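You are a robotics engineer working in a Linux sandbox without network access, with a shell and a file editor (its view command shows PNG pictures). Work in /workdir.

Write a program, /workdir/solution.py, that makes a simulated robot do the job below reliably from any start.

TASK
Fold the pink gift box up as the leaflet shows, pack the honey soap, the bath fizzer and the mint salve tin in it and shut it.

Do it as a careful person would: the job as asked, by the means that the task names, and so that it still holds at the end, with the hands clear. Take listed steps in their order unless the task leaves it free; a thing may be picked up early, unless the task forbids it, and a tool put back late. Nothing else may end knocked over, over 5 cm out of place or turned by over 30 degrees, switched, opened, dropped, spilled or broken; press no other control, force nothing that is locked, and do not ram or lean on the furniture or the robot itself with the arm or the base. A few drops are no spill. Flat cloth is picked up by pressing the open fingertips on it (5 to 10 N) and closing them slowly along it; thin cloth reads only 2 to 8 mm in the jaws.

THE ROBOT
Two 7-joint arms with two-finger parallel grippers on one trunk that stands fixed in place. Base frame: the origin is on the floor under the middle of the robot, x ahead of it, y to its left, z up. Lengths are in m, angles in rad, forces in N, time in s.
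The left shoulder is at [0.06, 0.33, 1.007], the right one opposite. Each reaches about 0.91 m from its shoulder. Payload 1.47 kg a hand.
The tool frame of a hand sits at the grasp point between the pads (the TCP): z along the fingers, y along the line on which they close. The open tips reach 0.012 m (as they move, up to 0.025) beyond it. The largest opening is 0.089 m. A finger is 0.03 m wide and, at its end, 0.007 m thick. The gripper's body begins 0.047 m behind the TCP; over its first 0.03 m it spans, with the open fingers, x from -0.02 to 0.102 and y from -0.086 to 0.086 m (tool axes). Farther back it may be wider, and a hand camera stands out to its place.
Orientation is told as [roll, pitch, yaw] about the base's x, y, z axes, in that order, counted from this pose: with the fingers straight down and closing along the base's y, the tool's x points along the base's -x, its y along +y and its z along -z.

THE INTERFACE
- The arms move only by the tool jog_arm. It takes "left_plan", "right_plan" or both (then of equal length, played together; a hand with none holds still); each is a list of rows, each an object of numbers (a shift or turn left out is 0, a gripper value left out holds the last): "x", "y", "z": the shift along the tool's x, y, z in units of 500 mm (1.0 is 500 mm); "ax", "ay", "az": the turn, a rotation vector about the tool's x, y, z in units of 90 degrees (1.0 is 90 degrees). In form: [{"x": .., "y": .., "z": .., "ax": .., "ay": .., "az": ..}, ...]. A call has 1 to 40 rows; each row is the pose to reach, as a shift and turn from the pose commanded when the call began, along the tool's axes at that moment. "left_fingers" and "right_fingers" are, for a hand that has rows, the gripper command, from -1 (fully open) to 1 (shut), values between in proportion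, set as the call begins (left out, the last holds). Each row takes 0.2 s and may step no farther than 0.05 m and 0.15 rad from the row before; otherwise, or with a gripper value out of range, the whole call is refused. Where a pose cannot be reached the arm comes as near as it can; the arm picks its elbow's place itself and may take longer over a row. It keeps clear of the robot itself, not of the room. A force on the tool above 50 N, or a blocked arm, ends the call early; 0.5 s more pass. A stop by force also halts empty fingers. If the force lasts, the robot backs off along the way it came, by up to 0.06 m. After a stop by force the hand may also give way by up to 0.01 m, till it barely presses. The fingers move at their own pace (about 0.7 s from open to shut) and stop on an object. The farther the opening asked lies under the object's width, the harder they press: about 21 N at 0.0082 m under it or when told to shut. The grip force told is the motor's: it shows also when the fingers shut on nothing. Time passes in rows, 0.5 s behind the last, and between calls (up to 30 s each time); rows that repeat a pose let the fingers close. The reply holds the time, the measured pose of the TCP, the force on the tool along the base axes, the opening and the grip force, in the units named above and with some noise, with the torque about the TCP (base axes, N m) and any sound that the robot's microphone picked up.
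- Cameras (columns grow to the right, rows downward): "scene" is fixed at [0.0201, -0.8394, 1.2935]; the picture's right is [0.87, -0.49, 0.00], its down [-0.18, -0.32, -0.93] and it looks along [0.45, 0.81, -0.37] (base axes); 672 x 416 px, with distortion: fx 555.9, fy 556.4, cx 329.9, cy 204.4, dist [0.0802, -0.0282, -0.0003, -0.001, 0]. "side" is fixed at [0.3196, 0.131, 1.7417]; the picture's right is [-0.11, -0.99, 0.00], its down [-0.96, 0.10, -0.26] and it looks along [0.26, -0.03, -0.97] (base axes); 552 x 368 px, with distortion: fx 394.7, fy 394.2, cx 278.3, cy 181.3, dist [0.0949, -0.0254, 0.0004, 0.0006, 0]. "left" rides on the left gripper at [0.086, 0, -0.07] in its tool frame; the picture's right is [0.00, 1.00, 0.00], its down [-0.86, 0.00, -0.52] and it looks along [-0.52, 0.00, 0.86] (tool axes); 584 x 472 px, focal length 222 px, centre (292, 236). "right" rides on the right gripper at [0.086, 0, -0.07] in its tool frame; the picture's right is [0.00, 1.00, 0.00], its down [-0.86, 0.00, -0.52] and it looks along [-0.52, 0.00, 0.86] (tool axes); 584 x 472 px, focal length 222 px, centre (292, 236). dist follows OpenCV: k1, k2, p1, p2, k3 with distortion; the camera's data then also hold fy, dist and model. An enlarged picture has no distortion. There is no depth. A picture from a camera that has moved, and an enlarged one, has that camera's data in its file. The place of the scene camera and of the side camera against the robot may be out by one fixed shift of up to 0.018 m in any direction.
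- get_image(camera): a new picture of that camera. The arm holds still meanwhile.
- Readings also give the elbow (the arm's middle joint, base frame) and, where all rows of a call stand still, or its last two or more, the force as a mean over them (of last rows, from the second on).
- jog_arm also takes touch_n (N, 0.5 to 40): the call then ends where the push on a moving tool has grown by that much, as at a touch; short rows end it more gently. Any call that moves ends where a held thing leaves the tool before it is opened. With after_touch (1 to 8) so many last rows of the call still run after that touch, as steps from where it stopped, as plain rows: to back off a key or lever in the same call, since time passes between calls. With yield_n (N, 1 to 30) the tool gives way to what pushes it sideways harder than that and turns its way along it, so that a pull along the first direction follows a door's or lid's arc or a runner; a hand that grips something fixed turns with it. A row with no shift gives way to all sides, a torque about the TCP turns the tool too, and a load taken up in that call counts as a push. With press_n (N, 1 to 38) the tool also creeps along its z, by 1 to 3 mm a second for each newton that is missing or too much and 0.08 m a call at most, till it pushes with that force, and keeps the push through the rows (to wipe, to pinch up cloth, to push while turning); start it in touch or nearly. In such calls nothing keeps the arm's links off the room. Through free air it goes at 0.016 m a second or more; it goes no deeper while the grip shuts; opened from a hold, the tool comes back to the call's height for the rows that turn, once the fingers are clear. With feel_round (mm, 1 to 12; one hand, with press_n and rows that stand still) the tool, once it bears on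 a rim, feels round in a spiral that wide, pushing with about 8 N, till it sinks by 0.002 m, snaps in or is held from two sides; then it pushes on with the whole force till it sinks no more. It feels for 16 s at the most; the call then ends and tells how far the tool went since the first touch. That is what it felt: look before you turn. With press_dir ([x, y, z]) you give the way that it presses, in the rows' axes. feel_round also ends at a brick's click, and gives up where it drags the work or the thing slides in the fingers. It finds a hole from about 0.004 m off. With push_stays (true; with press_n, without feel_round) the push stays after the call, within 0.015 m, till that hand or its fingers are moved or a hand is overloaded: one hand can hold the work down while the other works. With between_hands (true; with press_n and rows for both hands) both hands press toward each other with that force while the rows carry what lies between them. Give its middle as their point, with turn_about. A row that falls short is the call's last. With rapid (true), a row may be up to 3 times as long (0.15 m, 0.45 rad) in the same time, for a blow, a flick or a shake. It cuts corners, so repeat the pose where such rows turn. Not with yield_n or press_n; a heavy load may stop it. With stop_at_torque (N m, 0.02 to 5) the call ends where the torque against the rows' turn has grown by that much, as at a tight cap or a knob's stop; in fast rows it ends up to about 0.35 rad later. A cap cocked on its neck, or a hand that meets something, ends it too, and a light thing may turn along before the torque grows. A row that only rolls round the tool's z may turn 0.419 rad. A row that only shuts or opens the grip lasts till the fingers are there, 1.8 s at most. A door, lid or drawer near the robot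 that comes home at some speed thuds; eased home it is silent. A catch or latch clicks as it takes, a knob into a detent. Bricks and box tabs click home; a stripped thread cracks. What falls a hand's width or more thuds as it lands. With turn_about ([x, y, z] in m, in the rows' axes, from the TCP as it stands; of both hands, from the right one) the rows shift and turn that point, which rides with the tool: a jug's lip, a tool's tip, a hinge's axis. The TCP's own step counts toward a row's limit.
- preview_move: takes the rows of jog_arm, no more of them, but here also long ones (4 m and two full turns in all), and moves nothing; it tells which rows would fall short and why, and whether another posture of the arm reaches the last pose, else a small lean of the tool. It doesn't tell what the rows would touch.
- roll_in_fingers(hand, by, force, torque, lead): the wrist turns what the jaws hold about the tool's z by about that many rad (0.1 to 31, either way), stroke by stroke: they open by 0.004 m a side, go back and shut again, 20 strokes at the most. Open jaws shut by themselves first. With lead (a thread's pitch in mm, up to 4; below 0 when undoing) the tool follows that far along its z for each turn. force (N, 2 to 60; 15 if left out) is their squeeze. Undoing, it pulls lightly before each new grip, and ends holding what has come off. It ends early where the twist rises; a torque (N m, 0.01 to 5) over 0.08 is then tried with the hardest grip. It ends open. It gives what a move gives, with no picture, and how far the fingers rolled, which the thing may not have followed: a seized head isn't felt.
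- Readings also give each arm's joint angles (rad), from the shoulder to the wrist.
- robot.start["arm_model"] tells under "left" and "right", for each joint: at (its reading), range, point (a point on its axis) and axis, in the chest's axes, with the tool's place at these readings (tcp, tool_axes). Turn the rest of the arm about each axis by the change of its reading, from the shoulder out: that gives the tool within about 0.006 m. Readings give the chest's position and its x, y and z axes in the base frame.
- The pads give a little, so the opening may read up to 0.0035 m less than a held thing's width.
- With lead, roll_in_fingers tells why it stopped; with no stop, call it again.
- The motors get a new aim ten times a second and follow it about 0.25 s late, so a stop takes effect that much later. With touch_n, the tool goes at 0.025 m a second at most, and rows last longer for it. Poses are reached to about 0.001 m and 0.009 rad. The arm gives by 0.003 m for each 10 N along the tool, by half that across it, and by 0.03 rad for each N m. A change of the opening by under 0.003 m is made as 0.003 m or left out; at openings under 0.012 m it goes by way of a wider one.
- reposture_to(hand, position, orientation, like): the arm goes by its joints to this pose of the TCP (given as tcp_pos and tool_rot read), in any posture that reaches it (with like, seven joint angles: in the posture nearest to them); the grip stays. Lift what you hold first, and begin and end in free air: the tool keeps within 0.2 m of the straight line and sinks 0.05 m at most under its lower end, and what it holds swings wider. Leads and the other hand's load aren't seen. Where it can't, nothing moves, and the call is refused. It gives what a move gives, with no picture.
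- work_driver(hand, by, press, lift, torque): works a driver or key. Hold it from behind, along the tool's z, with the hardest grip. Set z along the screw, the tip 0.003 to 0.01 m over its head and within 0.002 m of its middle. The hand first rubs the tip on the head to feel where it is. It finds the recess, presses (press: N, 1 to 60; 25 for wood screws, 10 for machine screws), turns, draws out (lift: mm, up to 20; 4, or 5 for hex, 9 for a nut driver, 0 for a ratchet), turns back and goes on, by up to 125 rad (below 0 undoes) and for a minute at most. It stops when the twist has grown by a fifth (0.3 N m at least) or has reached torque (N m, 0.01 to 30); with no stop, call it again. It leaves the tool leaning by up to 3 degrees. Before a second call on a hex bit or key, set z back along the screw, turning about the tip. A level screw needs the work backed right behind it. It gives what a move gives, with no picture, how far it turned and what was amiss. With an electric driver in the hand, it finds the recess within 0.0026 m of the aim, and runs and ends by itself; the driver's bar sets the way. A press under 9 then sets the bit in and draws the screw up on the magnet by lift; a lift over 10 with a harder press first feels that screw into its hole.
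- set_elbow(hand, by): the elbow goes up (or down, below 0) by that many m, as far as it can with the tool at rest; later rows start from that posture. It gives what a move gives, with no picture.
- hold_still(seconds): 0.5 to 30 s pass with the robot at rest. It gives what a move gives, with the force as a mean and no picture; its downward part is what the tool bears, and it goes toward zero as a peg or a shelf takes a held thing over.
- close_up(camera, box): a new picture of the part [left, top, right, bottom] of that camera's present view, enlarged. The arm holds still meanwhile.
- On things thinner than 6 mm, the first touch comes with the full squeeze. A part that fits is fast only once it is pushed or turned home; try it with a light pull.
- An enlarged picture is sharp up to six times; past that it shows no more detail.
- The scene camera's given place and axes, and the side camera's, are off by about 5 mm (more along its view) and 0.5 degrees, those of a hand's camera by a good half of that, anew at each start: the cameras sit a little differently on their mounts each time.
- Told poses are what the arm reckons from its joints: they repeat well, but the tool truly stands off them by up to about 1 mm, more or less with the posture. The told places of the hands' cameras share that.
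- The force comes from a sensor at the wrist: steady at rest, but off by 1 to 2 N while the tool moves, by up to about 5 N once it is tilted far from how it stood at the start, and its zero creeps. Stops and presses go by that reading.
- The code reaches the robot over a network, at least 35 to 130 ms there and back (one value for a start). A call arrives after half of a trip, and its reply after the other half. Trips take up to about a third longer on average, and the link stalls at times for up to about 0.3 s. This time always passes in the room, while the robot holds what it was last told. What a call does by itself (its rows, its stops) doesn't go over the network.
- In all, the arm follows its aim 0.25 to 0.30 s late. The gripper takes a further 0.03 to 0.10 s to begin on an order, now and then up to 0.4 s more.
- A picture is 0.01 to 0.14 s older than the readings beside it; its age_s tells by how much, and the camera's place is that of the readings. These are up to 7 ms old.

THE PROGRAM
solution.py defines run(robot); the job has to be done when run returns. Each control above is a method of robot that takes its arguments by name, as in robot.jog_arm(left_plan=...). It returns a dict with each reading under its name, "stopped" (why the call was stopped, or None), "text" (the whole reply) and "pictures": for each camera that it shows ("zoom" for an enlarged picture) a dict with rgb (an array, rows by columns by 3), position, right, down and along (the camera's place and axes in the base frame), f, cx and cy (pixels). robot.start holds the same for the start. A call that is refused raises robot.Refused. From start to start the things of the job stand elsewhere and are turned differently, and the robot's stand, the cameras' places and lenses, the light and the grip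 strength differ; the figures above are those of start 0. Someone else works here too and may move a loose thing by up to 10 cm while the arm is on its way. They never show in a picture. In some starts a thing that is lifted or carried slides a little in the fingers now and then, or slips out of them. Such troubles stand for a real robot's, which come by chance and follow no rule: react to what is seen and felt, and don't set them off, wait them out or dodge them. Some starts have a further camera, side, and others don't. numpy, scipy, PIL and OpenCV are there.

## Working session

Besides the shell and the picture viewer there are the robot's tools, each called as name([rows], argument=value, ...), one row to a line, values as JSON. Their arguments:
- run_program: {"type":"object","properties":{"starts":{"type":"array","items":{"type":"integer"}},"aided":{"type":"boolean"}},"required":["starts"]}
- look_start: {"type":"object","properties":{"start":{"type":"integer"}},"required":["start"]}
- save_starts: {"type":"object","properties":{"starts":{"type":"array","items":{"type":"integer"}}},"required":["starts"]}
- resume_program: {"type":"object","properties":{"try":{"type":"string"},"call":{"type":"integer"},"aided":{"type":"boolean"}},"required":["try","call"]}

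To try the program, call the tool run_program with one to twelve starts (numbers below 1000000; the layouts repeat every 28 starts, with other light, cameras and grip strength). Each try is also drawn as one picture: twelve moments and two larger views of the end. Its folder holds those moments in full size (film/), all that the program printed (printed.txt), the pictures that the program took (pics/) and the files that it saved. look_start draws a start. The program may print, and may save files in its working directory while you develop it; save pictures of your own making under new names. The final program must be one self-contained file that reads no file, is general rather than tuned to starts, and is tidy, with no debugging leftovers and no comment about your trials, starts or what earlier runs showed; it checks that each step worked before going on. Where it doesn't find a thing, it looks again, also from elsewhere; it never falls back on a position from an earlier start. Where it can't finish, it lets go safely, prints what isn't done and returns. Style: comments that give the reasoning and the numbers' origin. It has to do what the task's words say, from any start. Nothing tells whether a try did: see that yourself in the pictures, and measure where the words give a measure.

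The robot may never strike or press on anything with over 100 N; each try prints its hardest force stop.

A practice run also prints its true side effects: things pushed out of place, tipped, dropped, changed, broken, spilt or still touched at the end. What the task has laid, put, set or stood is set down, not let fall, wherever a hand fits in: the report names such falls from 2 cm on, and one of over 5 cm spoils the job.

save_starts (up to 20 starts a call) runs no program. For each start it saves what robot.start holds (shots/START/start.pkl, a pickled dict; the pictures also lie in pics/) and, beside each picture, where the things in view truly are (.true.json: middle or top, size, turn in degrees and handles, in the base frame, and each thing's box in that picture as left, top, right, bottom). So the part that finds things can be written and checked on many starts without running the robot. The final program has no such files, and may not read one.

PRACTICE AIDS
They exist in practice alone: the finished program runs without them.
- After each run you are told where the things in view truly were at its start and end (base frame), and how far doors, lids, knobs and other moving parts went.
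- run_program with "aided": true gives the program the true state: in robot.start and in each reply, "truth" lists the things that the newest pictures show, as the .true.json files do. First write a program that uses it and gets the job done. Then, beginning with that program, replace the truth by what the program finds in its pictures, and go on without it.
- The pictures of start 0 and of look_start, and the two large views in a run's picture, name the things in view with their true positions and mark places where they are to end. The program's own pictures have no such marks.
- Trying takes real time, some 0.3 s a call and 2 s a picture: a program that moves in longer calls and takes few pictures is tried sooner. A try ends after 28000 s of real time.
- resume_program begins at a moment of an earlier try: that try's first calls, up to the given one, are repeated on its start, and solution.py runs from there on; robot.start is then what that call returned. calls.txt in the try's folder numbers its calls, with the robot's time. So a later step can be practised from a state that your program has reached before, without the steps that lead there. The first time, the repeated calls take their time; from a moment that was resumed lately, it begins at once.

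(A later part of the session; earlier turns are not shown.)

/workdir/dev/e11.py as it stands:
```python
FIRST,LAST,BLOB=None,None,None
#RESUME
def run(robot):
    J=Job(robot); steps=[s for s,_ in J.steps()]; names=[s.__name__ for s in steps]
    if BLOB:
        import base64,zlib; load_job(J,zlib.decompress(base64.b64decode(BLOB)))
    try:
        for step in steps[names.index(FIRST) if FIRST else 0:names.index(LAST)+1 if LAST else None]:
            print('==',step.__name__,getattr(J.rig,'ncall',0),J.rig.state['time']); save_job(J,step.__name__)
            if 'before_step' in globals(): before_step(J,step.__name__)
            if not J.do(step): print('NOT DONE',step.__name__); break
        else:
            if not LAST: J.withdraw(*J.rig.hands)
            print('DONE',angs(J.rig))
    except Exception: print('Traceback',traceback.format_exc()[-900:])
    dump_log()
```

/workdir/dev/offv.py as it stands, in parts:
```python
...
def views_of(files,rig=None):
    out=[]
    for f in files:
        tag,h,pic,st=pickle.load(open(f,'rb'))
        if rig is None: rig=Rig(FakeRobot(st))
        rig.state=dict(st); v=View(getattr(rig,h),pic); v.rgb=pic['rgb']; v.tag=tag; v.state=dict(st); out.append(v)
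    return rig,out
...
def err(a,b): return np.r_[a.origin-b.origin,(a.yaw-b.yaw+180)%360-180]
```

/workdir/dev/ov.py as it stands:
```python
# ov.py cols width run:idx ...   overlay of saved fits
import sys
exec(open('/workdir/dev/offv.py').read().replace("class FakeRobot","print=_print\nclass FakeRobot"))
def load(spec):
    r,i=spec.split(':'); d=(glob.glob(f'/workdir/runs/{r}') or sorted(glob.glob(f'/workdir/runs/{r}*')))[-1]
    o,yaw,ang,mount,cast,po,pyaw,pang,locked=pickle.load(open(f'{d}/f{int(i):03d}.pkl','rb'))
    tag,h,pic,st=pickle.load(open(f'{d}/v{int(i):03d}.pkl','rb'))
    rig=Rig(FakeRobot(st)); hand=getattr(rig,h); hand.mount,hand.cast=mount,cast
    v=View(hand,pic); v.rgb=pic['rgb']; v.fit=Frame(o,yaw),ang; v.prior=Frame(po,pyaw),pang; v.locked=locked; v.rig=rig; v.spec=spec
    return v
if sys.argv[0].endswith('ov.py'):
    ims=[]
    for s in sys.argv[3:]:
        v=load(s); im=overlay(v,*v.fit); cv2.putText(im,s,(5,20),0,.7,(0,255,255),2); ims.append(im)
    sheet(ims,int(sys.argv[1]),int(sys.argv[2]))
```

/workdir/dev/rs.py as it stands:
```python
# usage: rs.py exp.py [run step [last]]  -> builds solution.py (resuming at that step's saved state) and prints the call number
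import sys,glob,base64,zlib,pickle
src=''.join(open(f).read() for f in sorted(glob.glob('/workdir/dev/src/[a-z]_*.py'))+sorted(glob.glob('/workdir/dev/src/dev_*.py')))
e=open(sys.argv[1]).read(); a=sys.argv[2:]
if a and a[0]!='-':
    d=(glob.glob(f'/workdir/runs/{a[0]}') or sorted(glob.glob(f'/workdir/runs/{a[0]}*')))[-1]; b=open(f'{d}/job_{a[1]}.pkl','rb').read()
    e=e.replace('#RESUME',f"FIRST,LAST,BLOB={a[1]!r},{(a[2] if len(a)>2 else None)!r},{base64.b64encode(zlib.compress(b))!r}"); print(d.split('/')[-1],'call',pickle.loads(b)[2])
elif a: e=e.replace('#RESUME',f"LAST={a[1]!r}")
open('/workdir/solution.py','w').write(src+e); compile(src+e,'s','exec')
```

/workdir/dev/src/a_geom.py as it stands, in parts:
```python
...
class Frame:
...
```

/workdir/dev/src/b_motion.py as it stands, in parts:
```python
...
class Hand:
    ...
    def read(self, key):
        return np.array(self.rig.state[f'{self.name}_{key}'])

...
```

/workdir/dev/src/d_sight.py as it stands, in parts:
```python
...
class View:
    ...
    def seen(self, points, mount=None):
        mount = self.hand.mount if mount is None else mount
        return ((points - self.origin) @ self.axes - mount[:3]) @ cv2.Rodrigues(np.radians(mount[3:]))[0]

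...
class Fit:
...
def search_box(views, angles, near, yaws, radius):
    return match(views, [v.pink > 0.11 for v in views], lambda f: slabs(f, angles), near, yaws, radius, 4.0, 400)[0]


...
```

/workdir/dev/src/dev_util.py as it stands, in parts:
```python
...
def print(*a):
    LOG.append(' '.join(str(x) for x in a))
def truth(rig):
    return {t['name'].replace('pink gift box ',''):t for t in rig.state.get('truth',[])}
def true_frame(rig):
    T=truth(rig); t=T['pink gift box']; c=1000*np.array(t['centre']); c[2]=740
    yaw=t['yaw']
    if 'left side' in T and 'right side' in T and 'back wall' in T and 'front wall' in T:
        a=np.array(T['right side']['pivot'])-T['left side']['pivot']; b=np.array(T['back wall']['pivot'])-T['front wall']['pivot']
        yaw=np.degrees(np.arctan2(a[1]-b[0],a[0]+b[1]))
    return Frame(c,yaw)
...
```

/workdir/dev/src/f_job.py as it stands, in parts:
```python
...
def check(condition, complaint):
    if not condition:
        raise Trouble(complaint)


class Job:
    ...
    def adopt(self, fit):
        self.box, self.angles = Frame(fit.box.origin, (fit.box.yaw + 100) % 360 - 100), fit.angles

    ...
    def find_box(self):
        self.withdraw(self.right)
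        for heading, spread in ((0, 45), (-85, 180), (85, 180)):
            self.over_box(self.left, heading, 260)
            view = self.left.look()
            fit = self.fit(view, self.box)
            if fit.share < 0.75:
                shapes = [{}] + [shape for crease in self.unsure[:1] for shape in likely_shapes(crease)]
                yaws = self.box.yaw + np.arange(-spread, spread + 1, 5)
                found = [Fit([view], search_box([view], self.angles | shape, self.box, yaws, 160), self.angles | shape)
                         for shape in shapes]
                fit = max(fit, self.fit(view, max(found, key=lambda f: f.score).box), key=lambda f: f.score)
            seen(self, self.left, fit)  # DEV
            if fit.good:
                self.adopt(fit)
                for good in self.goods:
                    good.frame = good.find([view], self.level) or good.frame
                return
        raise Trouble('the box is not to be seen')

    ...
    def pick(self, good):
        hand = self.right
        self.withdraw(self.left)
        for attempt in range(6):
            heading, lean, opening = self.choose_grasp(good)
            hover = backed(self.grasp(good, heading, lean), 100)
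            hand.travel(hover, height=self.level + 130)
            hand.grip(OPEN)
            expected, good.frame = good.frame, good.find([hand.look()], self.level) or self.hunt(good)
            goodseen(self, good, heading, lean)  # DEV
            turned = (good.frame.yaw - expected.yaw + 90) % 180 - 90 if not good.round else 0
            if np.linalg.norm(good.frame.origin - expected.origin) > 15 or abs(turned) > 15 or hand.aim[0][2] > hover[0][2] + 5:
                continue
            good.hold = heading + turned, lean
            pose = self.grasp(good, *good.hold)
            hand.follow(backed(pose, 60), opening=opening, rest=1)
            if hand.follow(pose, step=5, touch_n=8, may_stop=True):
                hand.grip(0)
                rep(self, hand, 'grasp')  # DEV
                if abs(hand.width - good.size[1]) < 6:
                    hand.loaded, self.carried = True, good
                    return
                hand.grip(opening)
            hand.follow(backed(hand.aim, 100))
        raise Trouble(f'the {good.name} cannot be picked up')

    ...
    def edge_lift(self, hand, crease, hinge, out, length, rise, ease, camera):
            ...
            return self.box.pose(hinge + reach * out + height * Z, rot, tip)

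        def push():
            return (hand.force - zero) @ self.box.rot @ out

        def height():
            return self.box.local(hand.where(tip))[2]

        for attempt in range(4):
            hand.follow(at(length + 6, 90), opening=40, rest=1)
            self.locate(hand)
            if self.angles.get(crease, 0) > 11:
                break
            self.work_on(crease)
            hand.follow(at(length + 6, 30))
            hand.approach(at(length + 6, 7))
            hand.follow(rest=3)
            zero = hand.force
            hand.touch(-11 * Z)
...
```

```bash
cd /workdir && cat > dev/o13.py <<'E'
import sys
exec(open('/workdir/dev/offv.py').read().replace("class FakeRobot","print=_print\nclass FakeRobot"))
for r in sys.argv[1:]:
    rig,V=views_of([f'/workdir/runs/{r}/v{i:03d}.pkl' for i in range(1,5)])
    t=true_frame(rig)
    b=search_box(V,{},Frame((600,150,740),0),range(0,360,5),400)
    f0=Fit(V,b,{},height=30)
    t0=time.time(); f=Fit(V,f0.box,{},height=30,mounts=list(rig.hands))
    print(r,f'{f0.share:.2f}->{f.share:.2f}',err(f.box,t),'L',rig.left.mount,'R',rig.right.mount,f'{time.time()-t0:.1f}s')
    print('    ',[l.strip() for l in open(f'/workdir/runs/{r}/log.txt') if l.startswith('mount')])
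    out=[]
    for i in (5,6,7,8):
        try: _,(v,)=views_of([f'/workdir/runs/{r}/v{i:03d}.pkl'],rig)
        except Exception: continue
        if v.hand.name=='left' and 'pink gift box' in truth(rig):
            t=true_frame(rig); g=Fit([v],t,{}); out.append(f'{i}: {g.share:.2f} {err(g.box,t)[[0,1,3]]}')
    print('    ',*out)
E
python3 dev/o13.py 051_start22 051_start13 051_start6 050_start0 050_start1 050_start12; python3 dev/ov.py 2 640 051_start22:5 051_start22:6
```

```text
051_start22 0.67->0.81 [2.2 2.4 3.  0.3] L [-0.1  0.7  5.3 -0.1 -0.1  0. ] R [-1.   1.   0.2 -0.1 -0.1  0. ] 0.3s
     []
     5: 0.83 [3.7 1.1 0.1] 6: 0.80 [ 3.2  0.9 -0.1] 7: 0.82 [ 3.8  1.2 -0.1] 8: 0.88 [ 3.7 -1.2 -0.1]
051_start13 0.97->0.96 [ 2.2 -0.5  0.2  0.1] L [-0.6 -0.1 -0.3 -0.  -0.1  0. ] R [ 0.5  0.4  1.2  0.   0.1 -0.1] 0.3s
     ['mount [-0.4  0.6 -2.2 -0.  -0.1 -0. ]', 'mount [1.3 3.3 0.2 0.  0.1 0. ]']
     5: 0.93 [ 2.4 -0.   0. ] 6: 0.91 [2.3 0.3 0.1] 8: 0.93 [2.6 0.2 0.2]
051_start6 0.87->0.96 [-2.5 -0.9  1.1  0.3] L [ 0.8 -0.2 -0.9 -0.   0.1  0. ] R [ 0.8 -0.7 -2.1  0.1  0.1 -0.1] 0.3s
     ['mount [ 1.4 -0.3 -0.1  0.   0.1  0. ]', 'mount [ 0.7 -1.4 -1.6  0.1  0.1  0. ]']
     5: 0.95 [-1.9  0.3  0.2] 6: 0.89 [-2.2  1.   0.1]
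050_start0 0.92->0.98 [ 0.  -0.9 -3.2  0. ] L [ 0.4 -0.4  3.   0.   0.1  0.1] R [-0.1  1.6  0.8 -0.1  0.  -0. ] 0.3s
     ['mount [ 0.8  1.4 -0.8 -0.   0.   0. ]', 'mount [-0.9  2.2 -2.4 -0.1  0.   0. ]']
     5: 0.76 [ 1.5  2.7 -0.2] 8: 0.74 [ 1.7  2.5 -0.2]
050_start1 0.87->0.97 [ 0.7  0.1 -0.7 -0.2] L [-1.7 -0.1 -1.2 -0.  -0.1 -0. ] R [ 0.4  1.   4.3 -0.1  0.   0. ] 0.3s
     ['mount [-2.2  0.4 -3.1 -0.  -0.1 -0. ]', 'mount [ 0.8  2.1  3.2 -0.   0.   0. ]']
     5: 0.92 [-0.8 -1.  -0.1] 6: 0.93 [-0.5 -1.2 -0. ] 7: 0.92 [ 0.3 -0.8  0.1] 8: 0.93 [ 0.1 -1.7 -0.1]
050_start12 0.92->0.95 [-1.5  0.6  3.2  0.3] L [-0.5  0.2  1.2 -0.  -0.  -0. ] R [1.7 0.4 0.8 0.  0.2 0. ] 0.3s
     ['mount [-0.7 -0.9  3.   0.  -0.  -0. ]', 'mount [ 2.8 -0.4  1.9  0.   0.3  0.1]']
     5: 0.84 [-3.3 -1.3  0.5] 8: 0.79 [-3.9 -0.9  0.9]
```

View /workdir/dev/t.png

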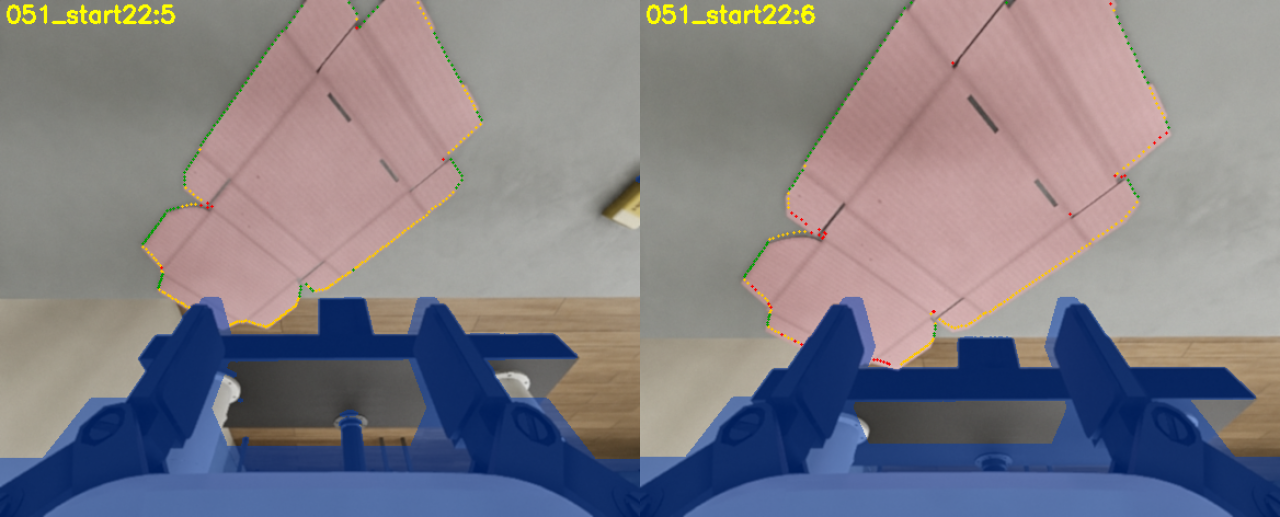

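```bash
cd /workdir && python3 - <<'E'
p='/workdir/dev/src/f_job.py'; s=open(p).read()
s=s.replace("""            if fit.good:
                break
        check(fit.good, 'the flat box is not to be seen')
        self.adopt(fit)
""","""            if fit.matched > 200:
                break
        check(fit.matched > 200, 'the flat box is not to be seen')
        fit = Fit(views, fit.box, {}, mounts=self.rig.hands, height=30)
        seen(self, self.left, fit)  # DEV
        self.adopt(fit)
""")
s=s.replace("""        for attempt in range(4):
            try:
                if attempt""","""        for attempt in range(6):
            try:
                if attempt""")
open(p,'w').write(s)
E
python3 dev/rs.py dev/e11.py; cp -r dev/src dev/bak/src_052
```

```text
(no output)
```

run_program(starts=[22,3,9,26,7,2,4,5,10,11], aided=true)

```text
start 22: the program ran to its end; ended at 965 s after 469 calls; force stops 0; side effects: none; picture: runs/052_start22/film.png
truly, at the start (base frame, m): pink gift box middle [0.523, 0.077, 0.741], turned 44.0 degrees; honey soap middle [0.507, -0.35, 0.75], turned -22.0 degrees; pink gift box inside top [0.522, 0.078, 0.743], turned 44.0 degrees; bath fizzer middle [0.742, -0.081, 0.75], turned 164.0 degrees; mint salve tin middle [0.697, -0.313, 0.749], turned 92.0 degrees; pink gift box left front ear middle [0.518, -0.077, 0.741], turned to -0.0 degrees (shut 90.0, open 0.0); pink gift box left side middle [0.443, 0.0, 0.741], turned to 0.0 degrees (shut 90.0, open 0.0); pink gift box back wall middle [0.45, 0.154, 0.741], turned to -0.0 degrees (shut 90.0, open 0.0); pink gift box left back ear middle [0.37, 0.076, 0.741], turned to 0.0 degrees (shut 90.0, open 0.0); pink gift box inner wall middle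 [0.636, -0.039, 0.741], turned to -0.0 degrees (shut 90.0, open 0.0); pink gift box front wall middle [0.597, 0.001, 0.741], turned to -0.0 degrees (shut 90.0, open 0.0); pink gift box right side middle [0.603, 0.154, 0.741], turned to -0.0 degrees (shut 90.0, open 0.0); pink gift box wall top middle [0.617, -0.019, 0.741], turned to -0.0 degrees (shut 90.0, open 0.0); pink gift box lid middle [0.38, 0.226, 0.741], turned to -0.0 degrees (shut 90.0, open 0.0); pink gift box right back ear middle [0.53, 0.23, 0.741], turned to 0.0 degrees (shut 90.0, open 0.0); pink gift box left lid wing middle [0.305, 0.159, 0.741], turned to 0.0 degrees (shut 90.0, open 0.0)
truly, at the end (base frame, m): pink gift box middle [0.516, 0.1, 0.741], turned 0.0 degrees; honey soap middle [0.48, 0.095, 0.753], turned 90.0 degrees; pink gift box inside top [0.516, 0.102, 0.743], turned 0.0 degrees; bath fizzer middle [0.552, 0.072, 0.753], turned -136.0 degrees; mint salve tin middle [0.551, 0.131, 0.753], turned 152.0 degrees; pink gift box left back ear middle [0.456, 0.179, 0.766], turned to 89.4 degrees (shut 90.0, open 0.0); pink gift box back wall middle [0.516, 0.183, 0.766], turned to 87.4 degrees (shut 90.0, open 0.0); pink gift box right back ear middle [0.575, 0.179, 0.766], turned to 89.4 degrees (shut 90.0, open 0.0); pink gift box lid middle [0.516, 0.108, 0.791], turned to 92.4 degrees (shut 90.0, open 0.0); pink gift box left lid wing middle [0.433, 0.105, 0.772], turned to 88.1 degrees (shut 90.0, open 0.0); pink gift box left side middle [0.429, 0.101, 0.766], turned to 89.2 degrees (shut 90.0, open 0.0); pink gift box right lid wing middle [0.598, 0.104, 0.772], turned to 88.1 degrees (shut 90.0, open 0.0); pink gift box wall top middle [0.515, 0.022, 0.791], turned to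 88.5 degrees (shut 90.0, open 0.0); pink gift box right side middle [0.602, 0.1, 0.766], turned to 89.2 degrees (shut 90.0, open 0.0); pink gift box left front ear middle [0.458, 0.022, 0.766], turned to 89.6 degrees (shut 90.0, open 0.0); pink gift box front wall middle [0.515, 0.019, 0.766], turned to 89.4 degrees (shut 90.0, open 0.0)
truly, parts that move: pink gift box left front ear turns from 90 (shut) to 0 (open) degrees: -0 at the start, -24.1 to 146 on the way, 89.6 at the end; pink gift box left side turns from 90 (shut) to 0 (open) degrees: 0 at the start, 0 to 146.5 on the way, 89.2 at the end; pink gift box back wall turns from 90 (shut) to 0 (open) degrees: -0 at the start, -1.9 to 90.5 on the way, 87.4 at the end; pink gift box left back ear turns from 90 (shut) to 0 (open) degrees: 0 at the start, -24.5 to 145.5 on the way, 89.4 at the end; pink gift box inner wall turns from 90 (shut) to 0 (open) degrees: -0 at the start, -0 to 109.3 on the way, 90.6 at the end; pink gift box front wall turns from 90 (shut) to 0 (open) degrees: -0 at the start, -0 to 90.6 on the way, 89.4 at the end; pink gift box right side turns from 90 (shut) to 0 (open) degrees: -0 at the start, -0 to 146.3 on the way, 89.2 at the end; pink gift box wall top turns from 90 (shut) to 0 (open) degrees: -0 at the start, -0 to 98.2 on the way, 88.5 at the end
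DONE

start 3: the program ran to its end; ended at 1053 s after 514 calls; force stops 0; side effects: none; picture: runs/052_start3/film.png
truly, at the start (base frame, m): pink gift box middle [0.568, 0.19, 0.741], turned 51.0 degrees; honey soap middle [0.633, -0.13, 0.75], turned 81.0 degrees; pink gift box inside top [0.566, 0.192, 0.743], turned 51.0 degrees; bath fizzer middle [0.541, -0.274, 0.75], turned -53.0 degrees; mint salve tin middle [0.548, -0.064, 0.749], turned -116.0 degrees; pink gift box back wall middle [0.486, 0.258, 0.741], turned to -0.0 degrees (shut 90.0, open 0.0); pink gift box lid middle [0.408, 0.322, 0.741], turned to -0.0 degrees (shut 90.0, open 0.0); pink gift box left back ear middle [0.416, 0.172, 0.741], turned to 0.0 degrees (shut 90.0, open 0.0); pink gift box right back ear middle [0.556, 0.343, 0.741], turned to 0.0 degrees (shut 90.0, open 0.0); pink gift box left lid wing middle [0.341, 0.246, 0.741], turned to 0.0 degrees (shut 90.0, open 0.0); pink gift box right lid wing middle [0.469, 0.402, 0.741], turned to 0.0 degrees (shut 90.0, open 0.0); pink gift box left side middle [0.497, 0.104, 0.741], turned to 0.0 degrees (shut 90.0, open 0.0); pink gift box lid flap middle [0.333, 0.383, 0.741], turned to -0.0 degrees (shut 90.0, open 0.0); pink gift box right side middle [0.638, 0.276, 0.741], turned to -0.0 degrees (shut 90.0, open 0.0); pink gift box left front ear middle [0.58, 0.036, 0.741], turned to -0.0 degrees (shut 90.0, open 0.0); pink gift box front wall middle [0.65, 0.123, 0.741], turned to -0.0 degrees (shut 90.0, open 0.0)
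truly, at the end (base frame, m): pink gift box middle [0.517, 0.101, 0.741], turned 0.0 degrees; honey soap middle [0.48, 0.095, 0.753], turned 91.0 degrees; pink gift box inside top [0.517, 0.103, 0.743], turned 0.0 degrees; bath fizzer middle [0.552, 0.076, 0.753], turned 8.0 degrees; mint salve tin middle [0.551, 0.133, 0.753], turned -41.0 degrees; pink gift box left back ear middle [0.458, 0.18, 0.766], turned to 89.4 degrees (shut 90.0, open 0.0); pink gift box back wall middle [0.517, 0.184, 0.766], turned to 87.6 degrees (shut 90.0, open 0.0); pink gift box right back ear middle [0.576, 0.18, 0.766], turned to 89.4 degrees (shut 90.0, open 0.0); pink gift box lid middle [0.517, 0.108, 0.791], turned to 92.0 degrees (shut 90.0, open 0.0); pink gift box left lid wing middle [0.435, 0.105, 0.772], turned to 88.3 degrees (shut 90.0, open 0.0); pink gift box left side middle [0.43, 0.101, 0.766], turned to 89.2 degrees (shut 90.0, open 0.0); pink gift box right lid wing middle [0.6, 0.105, 0.772], turned to 87.7 degrees (shut 90.0, open 0.0); pink gift box wall top middle [0.518, 0.023, 0.791], turned to 88.3 degrees (shut 90.0, open 0.0); pink gift box right side middle [0.604, 0.102, 0.766], turned to 89.2 degrees (shut 90.0, open 0.0); pink gift box left front ear middle [0.46, 0.023, 0.766], turned to 89.6 degrees (shut 90.0, open 0.0); pink gift box front wall middle [0.518, 0.02, 0.766], turned to 89.4 degrees (shut 90.0, open 0.0)
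truly, parts that move: pink gift box back wall turns from 90 (shut) to 0 (open) degrees: -0 at the start, -1.9 to 90.5 on the way, 87.6 at the end; pink gift box lid turns from 90 (shut) to 0 (open) degrees: -0 at the start, -2.6 to 92 on the way, 92 at the end; pink gift box left back ear turns from 90 (shut) to 0 (open) degrees: 0 at the start, -24.2 to 145 on the way, 89.4 at the end; pink gift box right back ear turns from 90 (shut) to 0 (open) degrees: 0 at the start, -23.9 to 143.8 on the way, 89.4 at the end; pink gift box left lid wing turns from 90 (shut) to 0 (open) degrees: 0 at the start, 0 to 148.2 on the way, 88.3 at the end; pink gift box right lid wing turns from 90 (shut) to 0 (open) degrees: 0 at the start, 0 to 147.2 on the way, 87.7 at the end; pink gift box left side turns from 90 (shut) to 0 (open) degrees: 0 at the start, 0 to 146.4 on the way, 89.2 at the end; pink gift box lid flap turns from 90 (shut) to 0 (open) degrees: -0 at the start, -2.5 to 121.6 on the way, 87.6 at the end
DONE

start 9: the program ran to its end; ended at 65 s after 36 calls; force stops 0; side effects: none; picture: runs/052_start9/film.png
truly, at the start (base frame, m): pink gift box middle [0.678, 0.324, 0.741], turned 33.0 degrees; honey soap middle [0.589, -0.122, 0.75], turned -77.0 degrees; pink gift box inside top [0.677, 0.325, 0.743], turned 33.0 degrees; bath fizzer middle [0.723, -0.143, 0.75], turned 131.0 degrees; mint salve tin middle [0.62, -0.032, 0.749], turned -67.0 degrees; pink gift box left back ear middle [0.528, 0.353, 0.741], turned to 0.0 degrees (shut 90.0, open 0.0); pink gift box left side middle [0.585, 0.264, 0.741], turned to 0.0 degrees (shut 90.0, open 0.0); pink gift box left front ear middle [0.643, 0.174, 0.741], turned to -0.0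 degrees (shut 90.0, open 0.0); pink gift box left lid wing middle [0.48, 0.447, 0.741], turned to 0.0 degrees (shut 90.0, open 0.0); pink gift box back wall middle [0.621, 0.413, 0.741], turned to -0.0 degrees (shut 90.0, open 0.0)
truly, at the end (base frame, m): pink gift box middle [0.679, 0.324, 0.742], turned 33.0 degrees; honey soap middle [0.589, -0.122, 0.75], turned -77.0 degrees; pink gift box inside top [0.678, 0.325, 0.743], turned 33.0 degrees; bath fizzer middle [0.723, -0.143, 0.75], turned 131.0 degrees; mint salve tin middle [0.62, -0.032, 0.749], turned -67.0 degrees; pink gift box left lid wing middle [0.48, 0.447, 0.742], turned to 0.0 degrees (shut 90.0, open 0.0); pink gift box left back ear middle [0.528, 0.353, 0.742], turned to 0.0 degrees (shut 90.0, open 0.0); pink gift box lid middle [0.567, 0.498, 0.741], turned to 0.0 degrees (shut 90.0, open 0.0); pink gift box lid flap middle [0.515, 0.58, 0.741], turned to 0.0 degrees (shut 90.0, open 0.0); pink gift box back wall middle [0.621, 0.413, 0.741], turned to -0.0 degrees (shut 90.0, open 0.0); pink gift box left side middle [0.585, 0.264, 0.742], turned to 0.0 degrees (shut 90.0, open 0.0); pink gift box right lid wing middle [0.65, 0.556, 0.742], turned to 0.0 degrees (shut 90.0, open 0.0); pink gift box right back ear middle [0.715, 0.473, 0.742], turned to 0.0 degrees (shut 90.0, open 0.0); pink gift box left front ear middle [0.644, 0.174, 0.742], turned to 0.0 degrees (shut 90.0, open 0.0); pink gift box right side middle [0.772, 0.384, 0.742], turned to 0.0 degrees (shut 90.0, open 0.0); pink gift box front wall middle [0.736, 0.235, 0.742], turned to 0.0 degrees (shut 90.0, open 0.0)
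truly, parts that move: pink gift box left back ear turns from 90 (shut) to 0 (open) degrees: 0 at the start, 0 to 0 on the way, 0 at the end; pink gift box left side turns from 90 (shut) to 0 (open) degrees: 0 at the start, 0 to 0 on the way, 0 at the end; pink gift box left front ear turns from 90 (shut) to 0 (open) degrees: -0 at the start, -0 to -0 on the way, 0 at the end; pink gift box left lid wing turns from 90 (shut) to 0 (open) degrees: 0 at the start, 0 to 0 on the way, 0 at the end; pink gift box back wall turns from 90 (shut) to 0 (open) degrees: -0 at the start, -0 to -0 on the way, -0 at the end; pink gift box lid turns from 90 (shut) to 0 (open) degrees: -0 at the start, -0 to -0 on the way, 0 at the end; pink gift box front wall turns from 90 (shut) to 0 (open) degrees: -0 at the start, -0 to -0 on the way, 0 at the end; pink gift box wall top turns from 90 (shut) to 0 (open) degrees: -0 at the start, -0 to -0 on the way, -0 at the end
TROUBLE lay_out  
TROUBLE lay_out  
NOT DONE lay_out

start 26: the program ran to its end; ended at 996 s after 494 calls; force stops 0; side effects: none; picture: runs/052_start26/film.png
truly, at the start (base frame, m): pink gift box middle [0.628, 0.089, 0.741], turned -25.0 degrees; honey soap middle [0.582, -0.148, 0.75], turned -174.0 degrees; pink gift box inside top [0.629, 0.091, 0.743], turned -25.0 degrees; bath fizzer middle [0.737, -0.327, 0.75], turned 74.0 degrees; mint salve tin middle [0.81, 0.023, 0.749], turned -172.0 degrees; pink gift box left side middle [0.527, 0.136, 0.741], turned to 0.0 degrees (shut 90.0, open 0.0); pink gift box left front ear middle [0.483, 0.038, 0.741], turned to -0.0 degrees (shut 90.0, open 0.0); pink gift box left back ear middle [0.571, 0.232, 0.741], turned to 0.0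 degrees (shut 90.0, open 0.0); pink gift box front wall middle [0.584, -0.007, 0.741], turned to -0.0 degrees (shut 90.0, open 0.0); pink gift box wall top middle [0.572, -0.033, 0.741], turned to -0.0 degrees (shut 90.0, open 0.0); pink gift box inner wall middle [0.561, -0.058, 0.741], turned to 0.0 degrees (shut 90.0, open 0.0); pink gift box back wall middle [0.673, 0.186, 0.741], turned to -0.0 degrees (shut 90.0, open 0.0); pink gift box left lid wing middle [0.624, 0.323, 0.741], turned to 0.0 degrees (shut 90.0, open 0.0); pink gift box right side middle [0.729, 0.043, 0.741], turned to 0.0 degrees (shut 90.0, open 0.0); pink gift box lid middle [0.715, 0.278, 0.741], turned to 0.0 degrees (shut 90.0, open 0.0); pink gift box right front ear middle [0.684, -0.055, 0.741], turned to -0.0 degrees (shut 90.0, open 0.0)
truly, at the end (base frame, m): pink gift box middle [0.563, 0.1, 0.741], turned 0.0 degrees; honey soap middle [0.528, 0.092, 0.753], turned -90.0 degrees; pink gift box inside top [0.563, 0.102, 0.743], turned 0.0 degrees; bath fizzer middle [0.599, 0.07, 0.753], turned 135.0 degrees; mint salve tin middle [0.6, 0.128, 0.753], turned -98.0 degrees; pink gift box left back ear middle [0.504, 0.178, 0.766], turned to 89.4 degrees (shut 90.0, open 0.0); pink gift box back wall middle [0.563, 0.183, 0.766], turned to 87.7 degrees (shut 90.0, open 0.0); pink gift box right back ear middle [0.622, 0.179, 0.766], turned to 89.4 degrees (shut 90.0, open 0.0); pink gift box left lid wing middle [0.481, 0.103, 0.772], turned to 87.9 degrees (shut 90.0, open 0.0); pink gift box lid middle [0.563, 0.107, 0.791], turned to 91.9 degrees (shut 90.0, open 0.0); pink gift box left side middle [0.477, 0.1, 0.766], turned to 89.5 degrees (shut 90.0, open 0.0); pink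 gift box left front ear middle [0.506, 0.021, 0.766], turned to 89.6 degrees (shut 90.0, open 0.0); pink gift box wall top middle [0.563, 0.021, 0.791], turned to 87.8 degrees (shut 90.0, open 0.0)
truly, parts that move: pink gift box left side turns from 90 (shut) to 0 (open) degrees: 0 at the start, 0 to 146.4 on the way, 89.5 at the end; pink gift box left front ear turns from 90 (shut) to 0 (open) degrees: -0 at the start, -23.8 to 146.3 on the way, 89.6 at the end; pink gift box left back ear turns from 90 (shut) to 0 (open) degrees: 0 at the start, -24.2 to 146.4 on the way, 89.4 at the end; pink gift box front wall turns from 90 (shut) to 0 (open) degrees: -0 at the start, -0 to 90.6 on the way, 89.4 at the end; pink gift box wall top turns from 90 (shut) to 0 (open) degrees: -0 at the start, -0 to 98.2 on the way, 87.8 at the end; pink gift box inner wall turns from 90 (shut) to 0 (open) degrees: 0 at the start, 0 to 109.1 on the way, 91.3 at the end; pink gift box back wall turns from 90 (shut) to 0 (open) degrees: -0 at the start, -1.9 to 90.5 on the way, 87.7 at the end; pink gift box left lid wing turns from 90 (shut) to 0 (open) degrees: 0 at the start, 0 to 147.9 on the way, 87.9 at the end
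DONE

start 7: the program ran to its end; ended at 1002 s after 496 calls; force stops 0; side effects: none; picture: runs/052_start7/film.png
truly, at the start (base frame, m): pink gift box middle [0.618, 0.179, 0.741], turned -19.0 degrees; honey soap middle [0.438, -0.136, 0.75], turned 27.0 degrees; pink gift box inside top [0.619, 0.181, 0.743], turned -19.0 degrees; bath fizzer middle [0.785, -0.076, 0.75], turned -57.0 degrees; mint salve tin middle [0.611, -0.102, 0.749], turned 132.0 degrees; pink gift box left side middle [0.513, 0.215, 0.741], turned to 0.0 degrees (shut 90.0, open 0.0); pink gift box left back ear middle [0.548, 0.315, 0.741], turned to 0.0 degrees (shut 90.0, open 0.0); pink gift box left front ear middle [0.478, 0.114, 0.741], turned to -0.0 degrees (shut 90.0, open 0.0); pink gift box back wall middle [0.653, 0.279, 0.741], turned to -0.0 degrees (shut 90.0, open 0.0); pink gift box front wall middle [0.584, 0.079, 0.741], turned to -0.0 degrees (shut 90.0, open 0.0); pink gift box wall top middle [0.575, 0.052, 0.741], turned to -0.0 degrees (shut 90.0, open 0.0); pink gift box left lid wing middle [0.592, 0.411, 0.741], turned to 0.0 degrees (shut 90.0, open 0.0); pink gift box inner wall middle [0.566, 0.026, 0.741], turned to 0.0 degrees (shut 90.0, open 0.0); pink gift box lid middle [0.686, 0.375, 0.741], turned to 0.0 degrees (shut 90.0, open 0.0); pink gift box right side middle [0.724, 0.143, 0.741], turned to 0.0 degrees (shut 90.0, open 0.0); pink gift box right back ear middle [0.758, 0.243, 0.741], turned to 0.0 degrees (shut 90.0, open 0.0)
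truly, at the end (base frame, m): pink gift box middle [0.517, 0.102, 0.741], turned 0.0 degrees; honey soap middle [0.48, 0.102, 0.753], turned 90.0 degrees; pink gift box inside top [0.517, 0.103, 0.743], turned 0.0 degrees; bath fizzer middle [0.551, 0.075, 0.753], turned 3.0 degrees; mint salve tin middle [0.552, 0.132, 0.753], turned -153.0 degrees; pink gift box left back ear middle [0.459, 0.181, 0.766], turned to 89.6 degrees (shut 90.0, open 0.0); pink gift box back wall middle [0.518, 0.184, 0.766], turned to 87.6 degrees (shut 90.0, open 0.0); pink gift box right back ear middle [0.577, 0.18, 0.766], turned to 89.6 degrees (shut 90.0, open 0.0); pink gift box lid middle [0.517, 0.109, 0.791], turned to 92.2 degrees (shut 90.0, open 0.0); pink gift box left lid wing middle [0.435, 0.106, 0.772], turned to 87.8 degrees (shut 90.0, open 0.0); pink gift box left side middle [0.431, 0.102, 0.766], turned to 89.2 degrees (shut 90.0, open 0.0); pink gift box right lid wing middle [0.6, 0.105, 0.772], turned to 87.7 degrees (shut 90.0, open 0.0); pink gift box wall top middle [0.517, 0.023, 0.791], turned to 87.6 degrees (shut 90.0, open 0.0); pink gift box right side middle [0.604, 0.101, 0.766], turned to 89.2 degrees (shut 90.0, open 0.0); pink gift box left front ear middle [0.459, 0.024, 0.766], turned to 89.6 degrees (shut 90.0, open 0.0); pink gift box front wall middle [0.517, 0.02, 0.766], turned to 89.4 degrees (shut 90.0, open 0.0)
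truly, parts that move: pink gift box left side turns from 90 (shut) to 0 (open) degrees: 0 at the start, 0 to 146.2 on the way, 89.2 at the end; pink gift box left back ear turns from 90 (shut) to 0 (open) degrees: 0 at the start, -23.6 to 145.2 on the way, 89.6 at the end; pink gift box left front ear turns from 90 (shut) to 0 (open) degrees: -0 at the start, -23.2 to 146.1 on the way, 89.6 at the end; pink gift box back wall turns from 90 (shut) to 0 (open) degrees: -0 at the start, -1.9 to 90.5 on the way, 87.6 at the end; pink gift box front wall turns from 90 (shut) to 0 (open) degrees: -0 at the start, -0 to 90.6 on the way, 89.4 at the end; pink gift box wall top turns from 90 (shut) to 0 (open) degrees: -0 at the start, -0 to 97.8 on the way, 87.6 at the end; pink gift box left lid wing turns from 90 (shut) to 0 (open) degrees: 0 at the start, 0 to 147.7 on the way, 87.8 at the end; pink gift box inner wall turns from 90 (shut) to 0 (open) degrees: 0 at the start, 0 to 109.7 on the way, 91.5 at the end
TROUBLE pack  
DONE

start 2: the program ran to its end; ended at 1040 s after 507 calls; force stops 0; side effects: none; picture: runs/052_start2/film.png
truly, at the start (base frame, m): pink gift box middle [0.614, 0.183, 0.741], turned 31.0 degrees; honey soap middle [0.49, -0.191, 0.75], turned 27.0 degrees; pink gift box inside top [0.613, 0.185, 0.743], turned 31.0 degrees; bath fizzer middle [0.809, -0.039, 0.75], turned 98.0 degrees; mint salve tin middle [0.473, 0.011, 0.749], turned -44.0 degrees; pink gift box left back ear middle [0.464, 0.217, 0.741], turned to 0.0 degrees (shut 90.0, open 0.0); pink gift box left lid wing middle [0.419, 0.312, 0.741], turned to 0.0 degrees (shut 90.0, open 0.0); pink gift box lid middle [0.507, 0.361, 0.741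], turned to 0.0 degrees (shut 90.0, open 0.0); pink gift box back wall middle [0.559, 0.274, 0.741], turned to -0.0 degrees (shut 90.0, open 0.0); pink gift box left side middle [0.518, 0.126, 0.741], turned to 0.0 degrees (shut 90.0, open 0.0); pink gift box left front ear middle [0.574, 0.034, 0.741], turned to -0.0 degrees (shut 90.0, open 0.0); pink gift box lid flap middle [0.457, 0.444, 0.741], turned to 0.0 degrees (shut 90.0, open 0.0); pink gift box right lid wing middle [0.591, 0.416, 0.741], turned to 0.0 degrees (shut 90.0, open 0.0); pink gift box right back ear middle [0.654, 0.331, 0.741], turned to 0.0 degrees (shut 90.0, open 0.0); pink gift box inner wall middle [0.697, 0.045, 0.741], turned to 0.0 degrees (shut 90.0, open 0.0); pink gift box wall top middle [0.683, 0.068, 0.741], turned to -0.0 degrees (shut 90.0, open 0.0)
truly, at the end (base frame, m): pink gift box middle [0.514, 0.103, 0.741], turned 0.0 degrees; honey soap middle [0.48, 0.098, 0.753], turned 90.0 degrees; pink gift box inside top [0.514, 0.104, 0.743], turned 0.0 degrees; bath fizzer middle [0.551, 0.075, 0.753], turned 173.0 degrees; mint salve tin middle [0.55, 0.132, 0.753], turned 31.0 degrees; pink gift box left back ear middle [0.455, 0.181, 0.766], turned to 89.4 degrees (shut 90.0, open 0.0); pink gift box back wall middle [0.514, 0.185, 0.766], turned to 87.4 degrees (shut 90.0, open 0.0); pink gift box right back ear middle [0.574, 0.181, 0.766], turned to 89.4 degrees (shut 90.0, open 0.0); pink gift box lid middle [0.514, 0.11, 0.79], turned to 92.6 degrees (shut 90.0, open 0.0); pink gift box left lid wing middle [0.432, 0.107, 0.772], turned to 88.1 degrees (shut 90.0, open 0.0); pink gift box left side middle [0.427, 0.103, 0.766], turned to 89.2 degrees (shut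 90.0, open 0.0); pink gift box right lid wing middle [0.597, 0.107, 0.772], turned to 87.7 degrees (shut 90.0, open 0.0); pink gift box right side middle [0.601, 0.103, 0.766], turned to 89.2 degrees (shut 90.0, open 0.0); pink gift box wall top middle [0.514, 0.024, 0.791], turned to 88.6 degrees (shut 90.0, open 0.0); pink gift box left front ear middle [0.457, 0.024, 0.766], turned to 89.6 degrees (shut 90.0, open 0.0); pink gift box front wall middle [0.514, 0.021, 0.766], turned to 89.4 degrees (shut 90.0, open 0.0)
truly, parts that move: pink gift box left back ear turns from 90 (shut) to 0 (open) degrees: 0 at the start, -25 to 145.7 on the way, 89.4 at the end; pink gift box left lid wing turns from 90 (shut) to 0 (open) degrees: 0 at the start, 0 to 148.1 on the way, 88.1 at the end; pink gift box lid turns from 90 (shut) to 0 (open) degrees: 0 at the start, -2.9 to 92.6 on the way, 92.6 at the end; pink gift box back wall turns from 90 (shut) to 0 (open) degrees: -0 at the start, -1.9 to 90.5 on the way, 87.4 at the end; pink gift box left side turns from 90 (shut) to 0 (open) degrees: 0 at the start, 0 to 146.6 on the way, 89.2 at the end; pink gift box left front ear turns from 90 (shut) to 0 (open) degrees: -0 at the start, -24.6 to 146.1 on the way, 89.6 at the end; pink gift box lid flap turns from 90 (shut) to 0 (open) degrees: 0 at the start, -2.2 to 121.5 on the way, 87 at the end; pink gift box right lid wing turns from 90 (shut) to 0 (open) degrees: 0 at the start, -0.1 to 147 on the way, 87.7 at the end
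DONE

start 4: the program ran to its end; ended at 1000 s after 493 calls; force stops 0; side effects: none; picture: runs/052_start4/film.png
truly, at the start (base frame, m): pink gift box middle [0.524, 0.24, 0.741], turned -13.0 degrees; honey soap middle [0.407, -0.045, 0.75], turned -23.0 degrees; pink gift box inside top [0.524, 0.241, 0.743], turned -13.0 degrees; bath fizzer middle [0.59, -0.07, 0.75], turned -1.0 degrees; mint salve tin middle [0.454, -0.175, 0.749], turned 126.0 degrees; pink gift box left front ear middle [0.391, 0.161, 0.741], turned to -0.0 degrees (shut 90.0, open 0.0); pink gift box inner wall middle [0.486, 0.082, 0.741], turned to 0.0 degrees (shut 90.0, open 0.0); pink gift box left side middle [0.415, 0.265, 0.741], turned to 0.0 degrees (shut 90.0, open 0.0); pink gift box front wall middle [0.499, 0.136, 0.741], turned to -0.0 degrees (shut 90.0, open 0.0); pink gift box wall top middle [0.493, 0.109, 0.741], turned to -0.0 degrees (shut 90.0, open 0.0); pink gift box left back ear middle [0.44, 0.368, 0.741], turned to 0.0 degrees (shut 90.0, open 0.0); pink gift box back wall middle [0.548, 0.343, 0.741], turned to -0.0 degrees (shut 90.0, open 0.0); pink gift box right front ear middle [0.607, 0.11, 0.741], turned to -0.0 degrees (shut 90.0, open 0.0); pink gift box right side middle [0.632, 0.214, 0.741], turned to 0.0 degrees (shut 90.0, open 0.0); pink gift box right back ear middle [0.656, 0.317, 0.741], turned to 0.0 degrees (shut 90.0, open 0.0); pink gift box left lid wing middle [0.474, 0.468, 0.741], turned to 0.0 degrees (shut 90.0, open 0.0)
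truly, at the end (base frame, m): pink gift box middle [0.517, 0.101, 0.741], turned 0.0 degrees; honey soap middle [0.48, 0.097, 0.753], turned 90.0 degrees; pink gift box inside top [0.517, 0.102, 0.743], turned 0.0 degrees; bath fizzer middle [0.551, 0.075, 0.753], turned 74.0 degrees; mint salve tin middle [0.551, 0.132, 0.753], turned -174.0 degrees; pink gift box left back ear middle [0.458, 0.179, 0.766], turned to 89.4 degrees (shut 90.0, open 0.0); pink gift box back wall middle [0.517, 0.183, 0.766], turned to 87.3 degrees (shut 90.0, open 0.0); pink gift box right back ear middle [0.577, 0.179, 0.766], turned to 89.4 degrees (shut 90.0, open 0.0); pink gift box lid middle [0.517, 0.108, 0.791], turned to 91.9 degrees (shut 90.0, open 0.0); pink gift box left lid wing middle [0.435, 0.105, 0.773], turned to 88.0 degrees (shut 90.0, open 0.0); pink gift box left side middle [0.43, 0.101, 0.766], turned to 89.4 degrees (shut 90.0, open 0.0); pink gift box right lid wing middle [0.6, 0.104, 0.773], turned to 87.8 degrees (shut 90.0, open 0.0); pink gift box wall top middle [0.517, 0.022, 0.79], turned to 91.0 degrees (shut 90.0, open 0.0); pink gift box right side middle [0.604, 0.1, 0.766], turned to 89.5 degrees (shut 90.0, open 0.0); pink gift box left front ear middle [0.459, 0.022, 0.766], turned to 89.6 degrees (shut 90.0, open 0.0); pink gift box front wall middle [0.517, 0.019, 0.766], turned to 89.4 degrees (shut 90.0, open 0.0)
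truly, parts that move: pink gift box left front ear turns from 90 (shut) to 0 (open) degrees: -0 at the start, -22.4 to 146.7 on the way, 89.6 at the end; pink gift box inner wall turns from 90 (shut) to 0 (open) degrees: 0 at the start, 0 to 109 on the way, 88.1 at the end; pink gift box left side turns from 90 (shut) to 0 (open) degrees: 0 at the start, 0 to 145.9 on the way, 89.4 at the end; pink gift box front wall turns from 90 (shut) to 0 (open) degrees: -0 at the start, -0 to 90.6 on the way, 89.4 at the end; pink gift box wall top turns from 90 (shut) to 0 (open) degrees: -0 at the start, -0 to 98.2 on the way, 91 at the end; pink gift box left back ear turns from 90 (shut) to 0 (open) degrees: 0 at the start, -22.7 to 146.6 on the way, 89.4 at the end; pink gift box back wall turns from 90 (shut) to 0 (open) degrees: -0 at the start, -1.9 to 90.5 on the way, 87.3 at the end; pink gift box right front ear turns from 90 (shut) to 0 (open) degrees: -0 at the start, -23.2 to 146.1 on the way, 89.6 at the end
DONE

start 5: the program ran to its end; ended at 1006 s after 489 calls; force stops 0; side effects: none; picture: runs/052_start5/film.png
truly, at the start (base frame, m): pink gift box middle [0.58, 0.18, 0.741], turned -21.0 degrees; honey soap middle [0.601, -0.079, 0.75], turned 67.0 degrees; pink gift box inside top [0.581, 0.181, 0.743], turned -21.0 degrees; bath fizzer middle [0.53, -0.171, 0.75], turned -113.0 degrees; mint salve tin middle [0.699, -0.148, 0.749], turned 121.0 degrees; pink gift box left side middle [0.476, 0.219, 0.741], turned to 0.0 degrees (shut 90.0, open 0.0); pink gift box left front ear middle [0.438, 0.118, 0.741], turned to -0.0 degrees (shut 90.0, open 0.0); pink gift box left back ear middle [0.513, 0.318, 0.741],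 turned to 0.0 degrees (shut 90.0, open 0.0); pink gift box inner wall middle [0.523, 0.028, 0.741], turned to 0.0 degrees (shut 90.0, open 0.0); pink gift box wall top middle [0.533, 0.054, 0.741], turned to -0.0 degrees (shut 90.0, open 0.0); pink gift box front wall middle [0.543, 0.08, 0.741], turned to -0.0 degrees (shut 90.0, open 0.0); pink gift box back wall middle [0.617, 0.279, 0.741], turned to -0.0 degrees (shut 90.0, open 0.0); pink gift box right front ear middle [0.646, 0.04, 0.741], turned to -0.0 degrees (shut 90.0, open 0.0); pink gift box left lid wing middle [0.559, 0.412, 0.741], turned to 0.0 degrees (shut 90.0, open 0.0); pink gift box lid middle [0.653, 0.374, 0.741], turned to 0.0 degrees (shut 90.0, open 0.0); pink gift box right side middle [0.684, 0.141, 0.741], turned to 0.0 degrees (shut 90.0, open 0.0)
truly, at the end (base frame, m): pink gift box middle [0.517, 0.104, 0.741], turned 0.0 degrees; honey soap middle [0.48, 0.097, 0.753], turned 91.0 degrees; pink gift box inside top [0.517, 0.105, 0.743], turned 0.0 degrees; bath fizzer middle [0.552, 0.079, 0.753], turned -37.0 degrees; mint salve tin middle [0.552, 0.135, 0.753], turned -179.0 degrees; pink gift box left back ear middle [0.457, 0.182, 0.766], turned to 89.4 degrees (shut 90.0, open 0.0); pink gift box back wall middle [0.516, 0.186, 0.766], turned to 87.4 degrees (shut 90.0, open 0.0); pink gift box right back ear middle [0.575, 0.183, 0.766], turned to 89.4 degrees (shut 90.0, open 0.0); pink gift box lid middle [0.517, 0.111, 0.79], turned to 92.7 degrees (shut 90.0, open 0.0); pink gift box left lid wing middle [0.434, 0.107, 0.771], turned to 87.9 degrees (shut 90.0, open 0.0); pink gift box left side middle [0.43, 0.103, 0.766], turned to 89.4 degrees (shut 90.0, open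 0.0); pink gift box right lid wing middle [0.599, 0.108, 0.771], turned to 87.8 degrees (shut 90.0, open 0.0); pink gift box right side middle [0.603, 0.104, 0.766], turned to 89.4 degrees (shut 90.0, open 0.0); pink gift box wall top middle [0.517, 0.025, 0.79], turned to 90.6 degrees (shut 90.0, open 0.0); pink gift box left front ear middle [0.46, 0.025, 0.766], turned to 89.6 degrees (shut 90.0, open 0.0); pink gift box front wall middle [0.517, 0.022, 0.766], turned to 89.4 degrees (shut 90.0, open 0.0)
truly, parts that move: pink gift box left side turns from 90 (shut) to 0 (open) degrees: 0 at the start, 0 to 146.1 on the way, 89.4 at the end; pink gift box left front ear turns from 90 (shut) to 0 (open) degrees: -0 at the start, -23.2 to 146.4 on the way, 89.6 at the end; pink gift box left back ear turns from 90 (shut) to 0 (open) degrees: 0 at the start, -23.5 to 146 on the way, 89.4 at the end; pink gift box inner wall turns from 90 (shut) to 0 (open) degrees: 0 at the start, 0 to 109.4 on the way, 88.6 at the end; pink gift box wall top turns from 90 (shut) to 0 (open) degrees: -0 at the start, -0 to 98.1 on the way, 90.6 at the end; pink gift box front wall turns from 90 (shut) to 0 (open) degrees: -0 at the start, -0 to 90.6 on the way, 89.4 at the end; pink gift box back wall turns from 90 (shut) to 0 (open) degrees: -0 at the start, -1.9 to 90.5 on the way, 87.4 at the end; pink gift box right front ear turns from 90 (shut) to 0 (open) degrees: -0 at the start, -23.8 to 145.9 on the way, 89.6 at the end
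DONE

start 10: the program ran to its end; ended at 1004 s after 490 calls; force stops 0; side effects: none; picture: runs/052_start10/film.png
truly, at the start (base frame, m): pink gift box middle [0.523, 0.258, 0.741], turned -8.0 degrees; honey soap middle [0.79, -0.087, 0.75], turned -171.0 degrees; pink gift box inside top [0.523, 0.26, 0.743], turned -8.0 degrees; bath fizzer middle [0.522, -0.067, 0.75], turned -91.0 degrees; mint salve tin middle [0.614, 0.027, 0.749], turned -169.0 degrees; pink gift box left side middle [0.413, 0.273, 0.741], turned to 0.0 degrees (shut 90.0, open 0.0); pink gift box left back ear middle [0.427, 0.378, 0.741], turned to 0.0 degrees (shut 90.0, open 0.0); pink gift box inner wall middle [0.502, 0.098, 0.741], turned to 0.0 degrees (shut 90.0, open 0.0); pink gift box left front ear middle [0.399, 0.167, 0.741], turned to -0.0 degrees (shut 90.0, open 0.0); pink gift box wall top middle [0.505, 0.125, 0.741], turned to -0.0 degrees (shut 90.0, open 0.0); pink gift box back wall middle [0.537, 0.364, 0.741], turned to -0.0 degrees (shut 90.0, open 0.0); pink gift box front wall middle [0.509, 0.153, 0.741], turned to -0.0 degrees (shut 90.0, open 0.0); pink gift box left lid wing middle [0.451, 0.48, 0.741], turned to 0.0 degrees (shut 90.0, open 0.0); pink gift box right front ear middle [0.619, 0.137, 0.741], turned to -0.0 degrees (shut 90.0, open 0.0); pink gift box lid middle [0.551, 0.464, 0.741], turned to 0.0 degrees (shut 90.0, open 0.0); pink gift box right side middle [0.633, 0.244, 0.741], turned to 0.0 degrees (shut 90.0, open 0.0)
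truly, at the end (base frame, m): pink gift box middle [0.516, 0.1, 0.741], turned 0.0 degrees; honey soap middle [0.479, 0.098, 0.753], turned -90.0 degrees; pink gift box inside top [0.516, 0.102, 0.743], turned 0.0 degrees; bath fizzer middle [0.551, 0.074, 0.753], turned -17.0 degrees; mint salve tin middle [0.55, 0.131, 0.753], turned -94.0 degrees; pink gift box left back ear middle [0.457, 0.179, 0.766], turned to 89.6 degrees (shut 90.0, open 0.0); pink gift box back wall middle [0.516, 0.183, 0.766], turned to 87.6 degrees (shut 90.0, open 0.0); pink gift box right back ear middle [0.575, 0.179, 0.766], turned to 89.6 degrees (shut 90.0, open 0.0); pink gift box lid middle [0.516, 0.107, 0.79], turned to 92.5 degrees (shut 90.0, open 0.0); pink gift box left lid wing middle [0.433, 0.104, 0.772], turned to 88.3 degrees (shut 90.0, open 0.0); pink gift box left side middle [0.429, 0.1, 0.766], turned to 89.2 degrees (shut 90.0, open 0.0); pink gift box right lid wing middle [0.599, 0.104, 0.772], turned to 87.7 degrees (shut 90.0, open 0.0); pink gift box wall top middle [0.516, 0.022, 0.791], turned to 88.7 degrees (shut 90.0, open 0.0); pink gift box left front ear middle [0.458, 0.022, 0.766], turned to 89.6 degrees (shut 90.0, open 0.0); pink gift box right side middle [0.603, 0.1, 0.766], turned to 89.2 degrees (shut 90.0, open 0.0); pink gift box front wall middle [0.516, 0.019, 0.766], turned to 89.4 degrees (shut 90.0, open 0.0)
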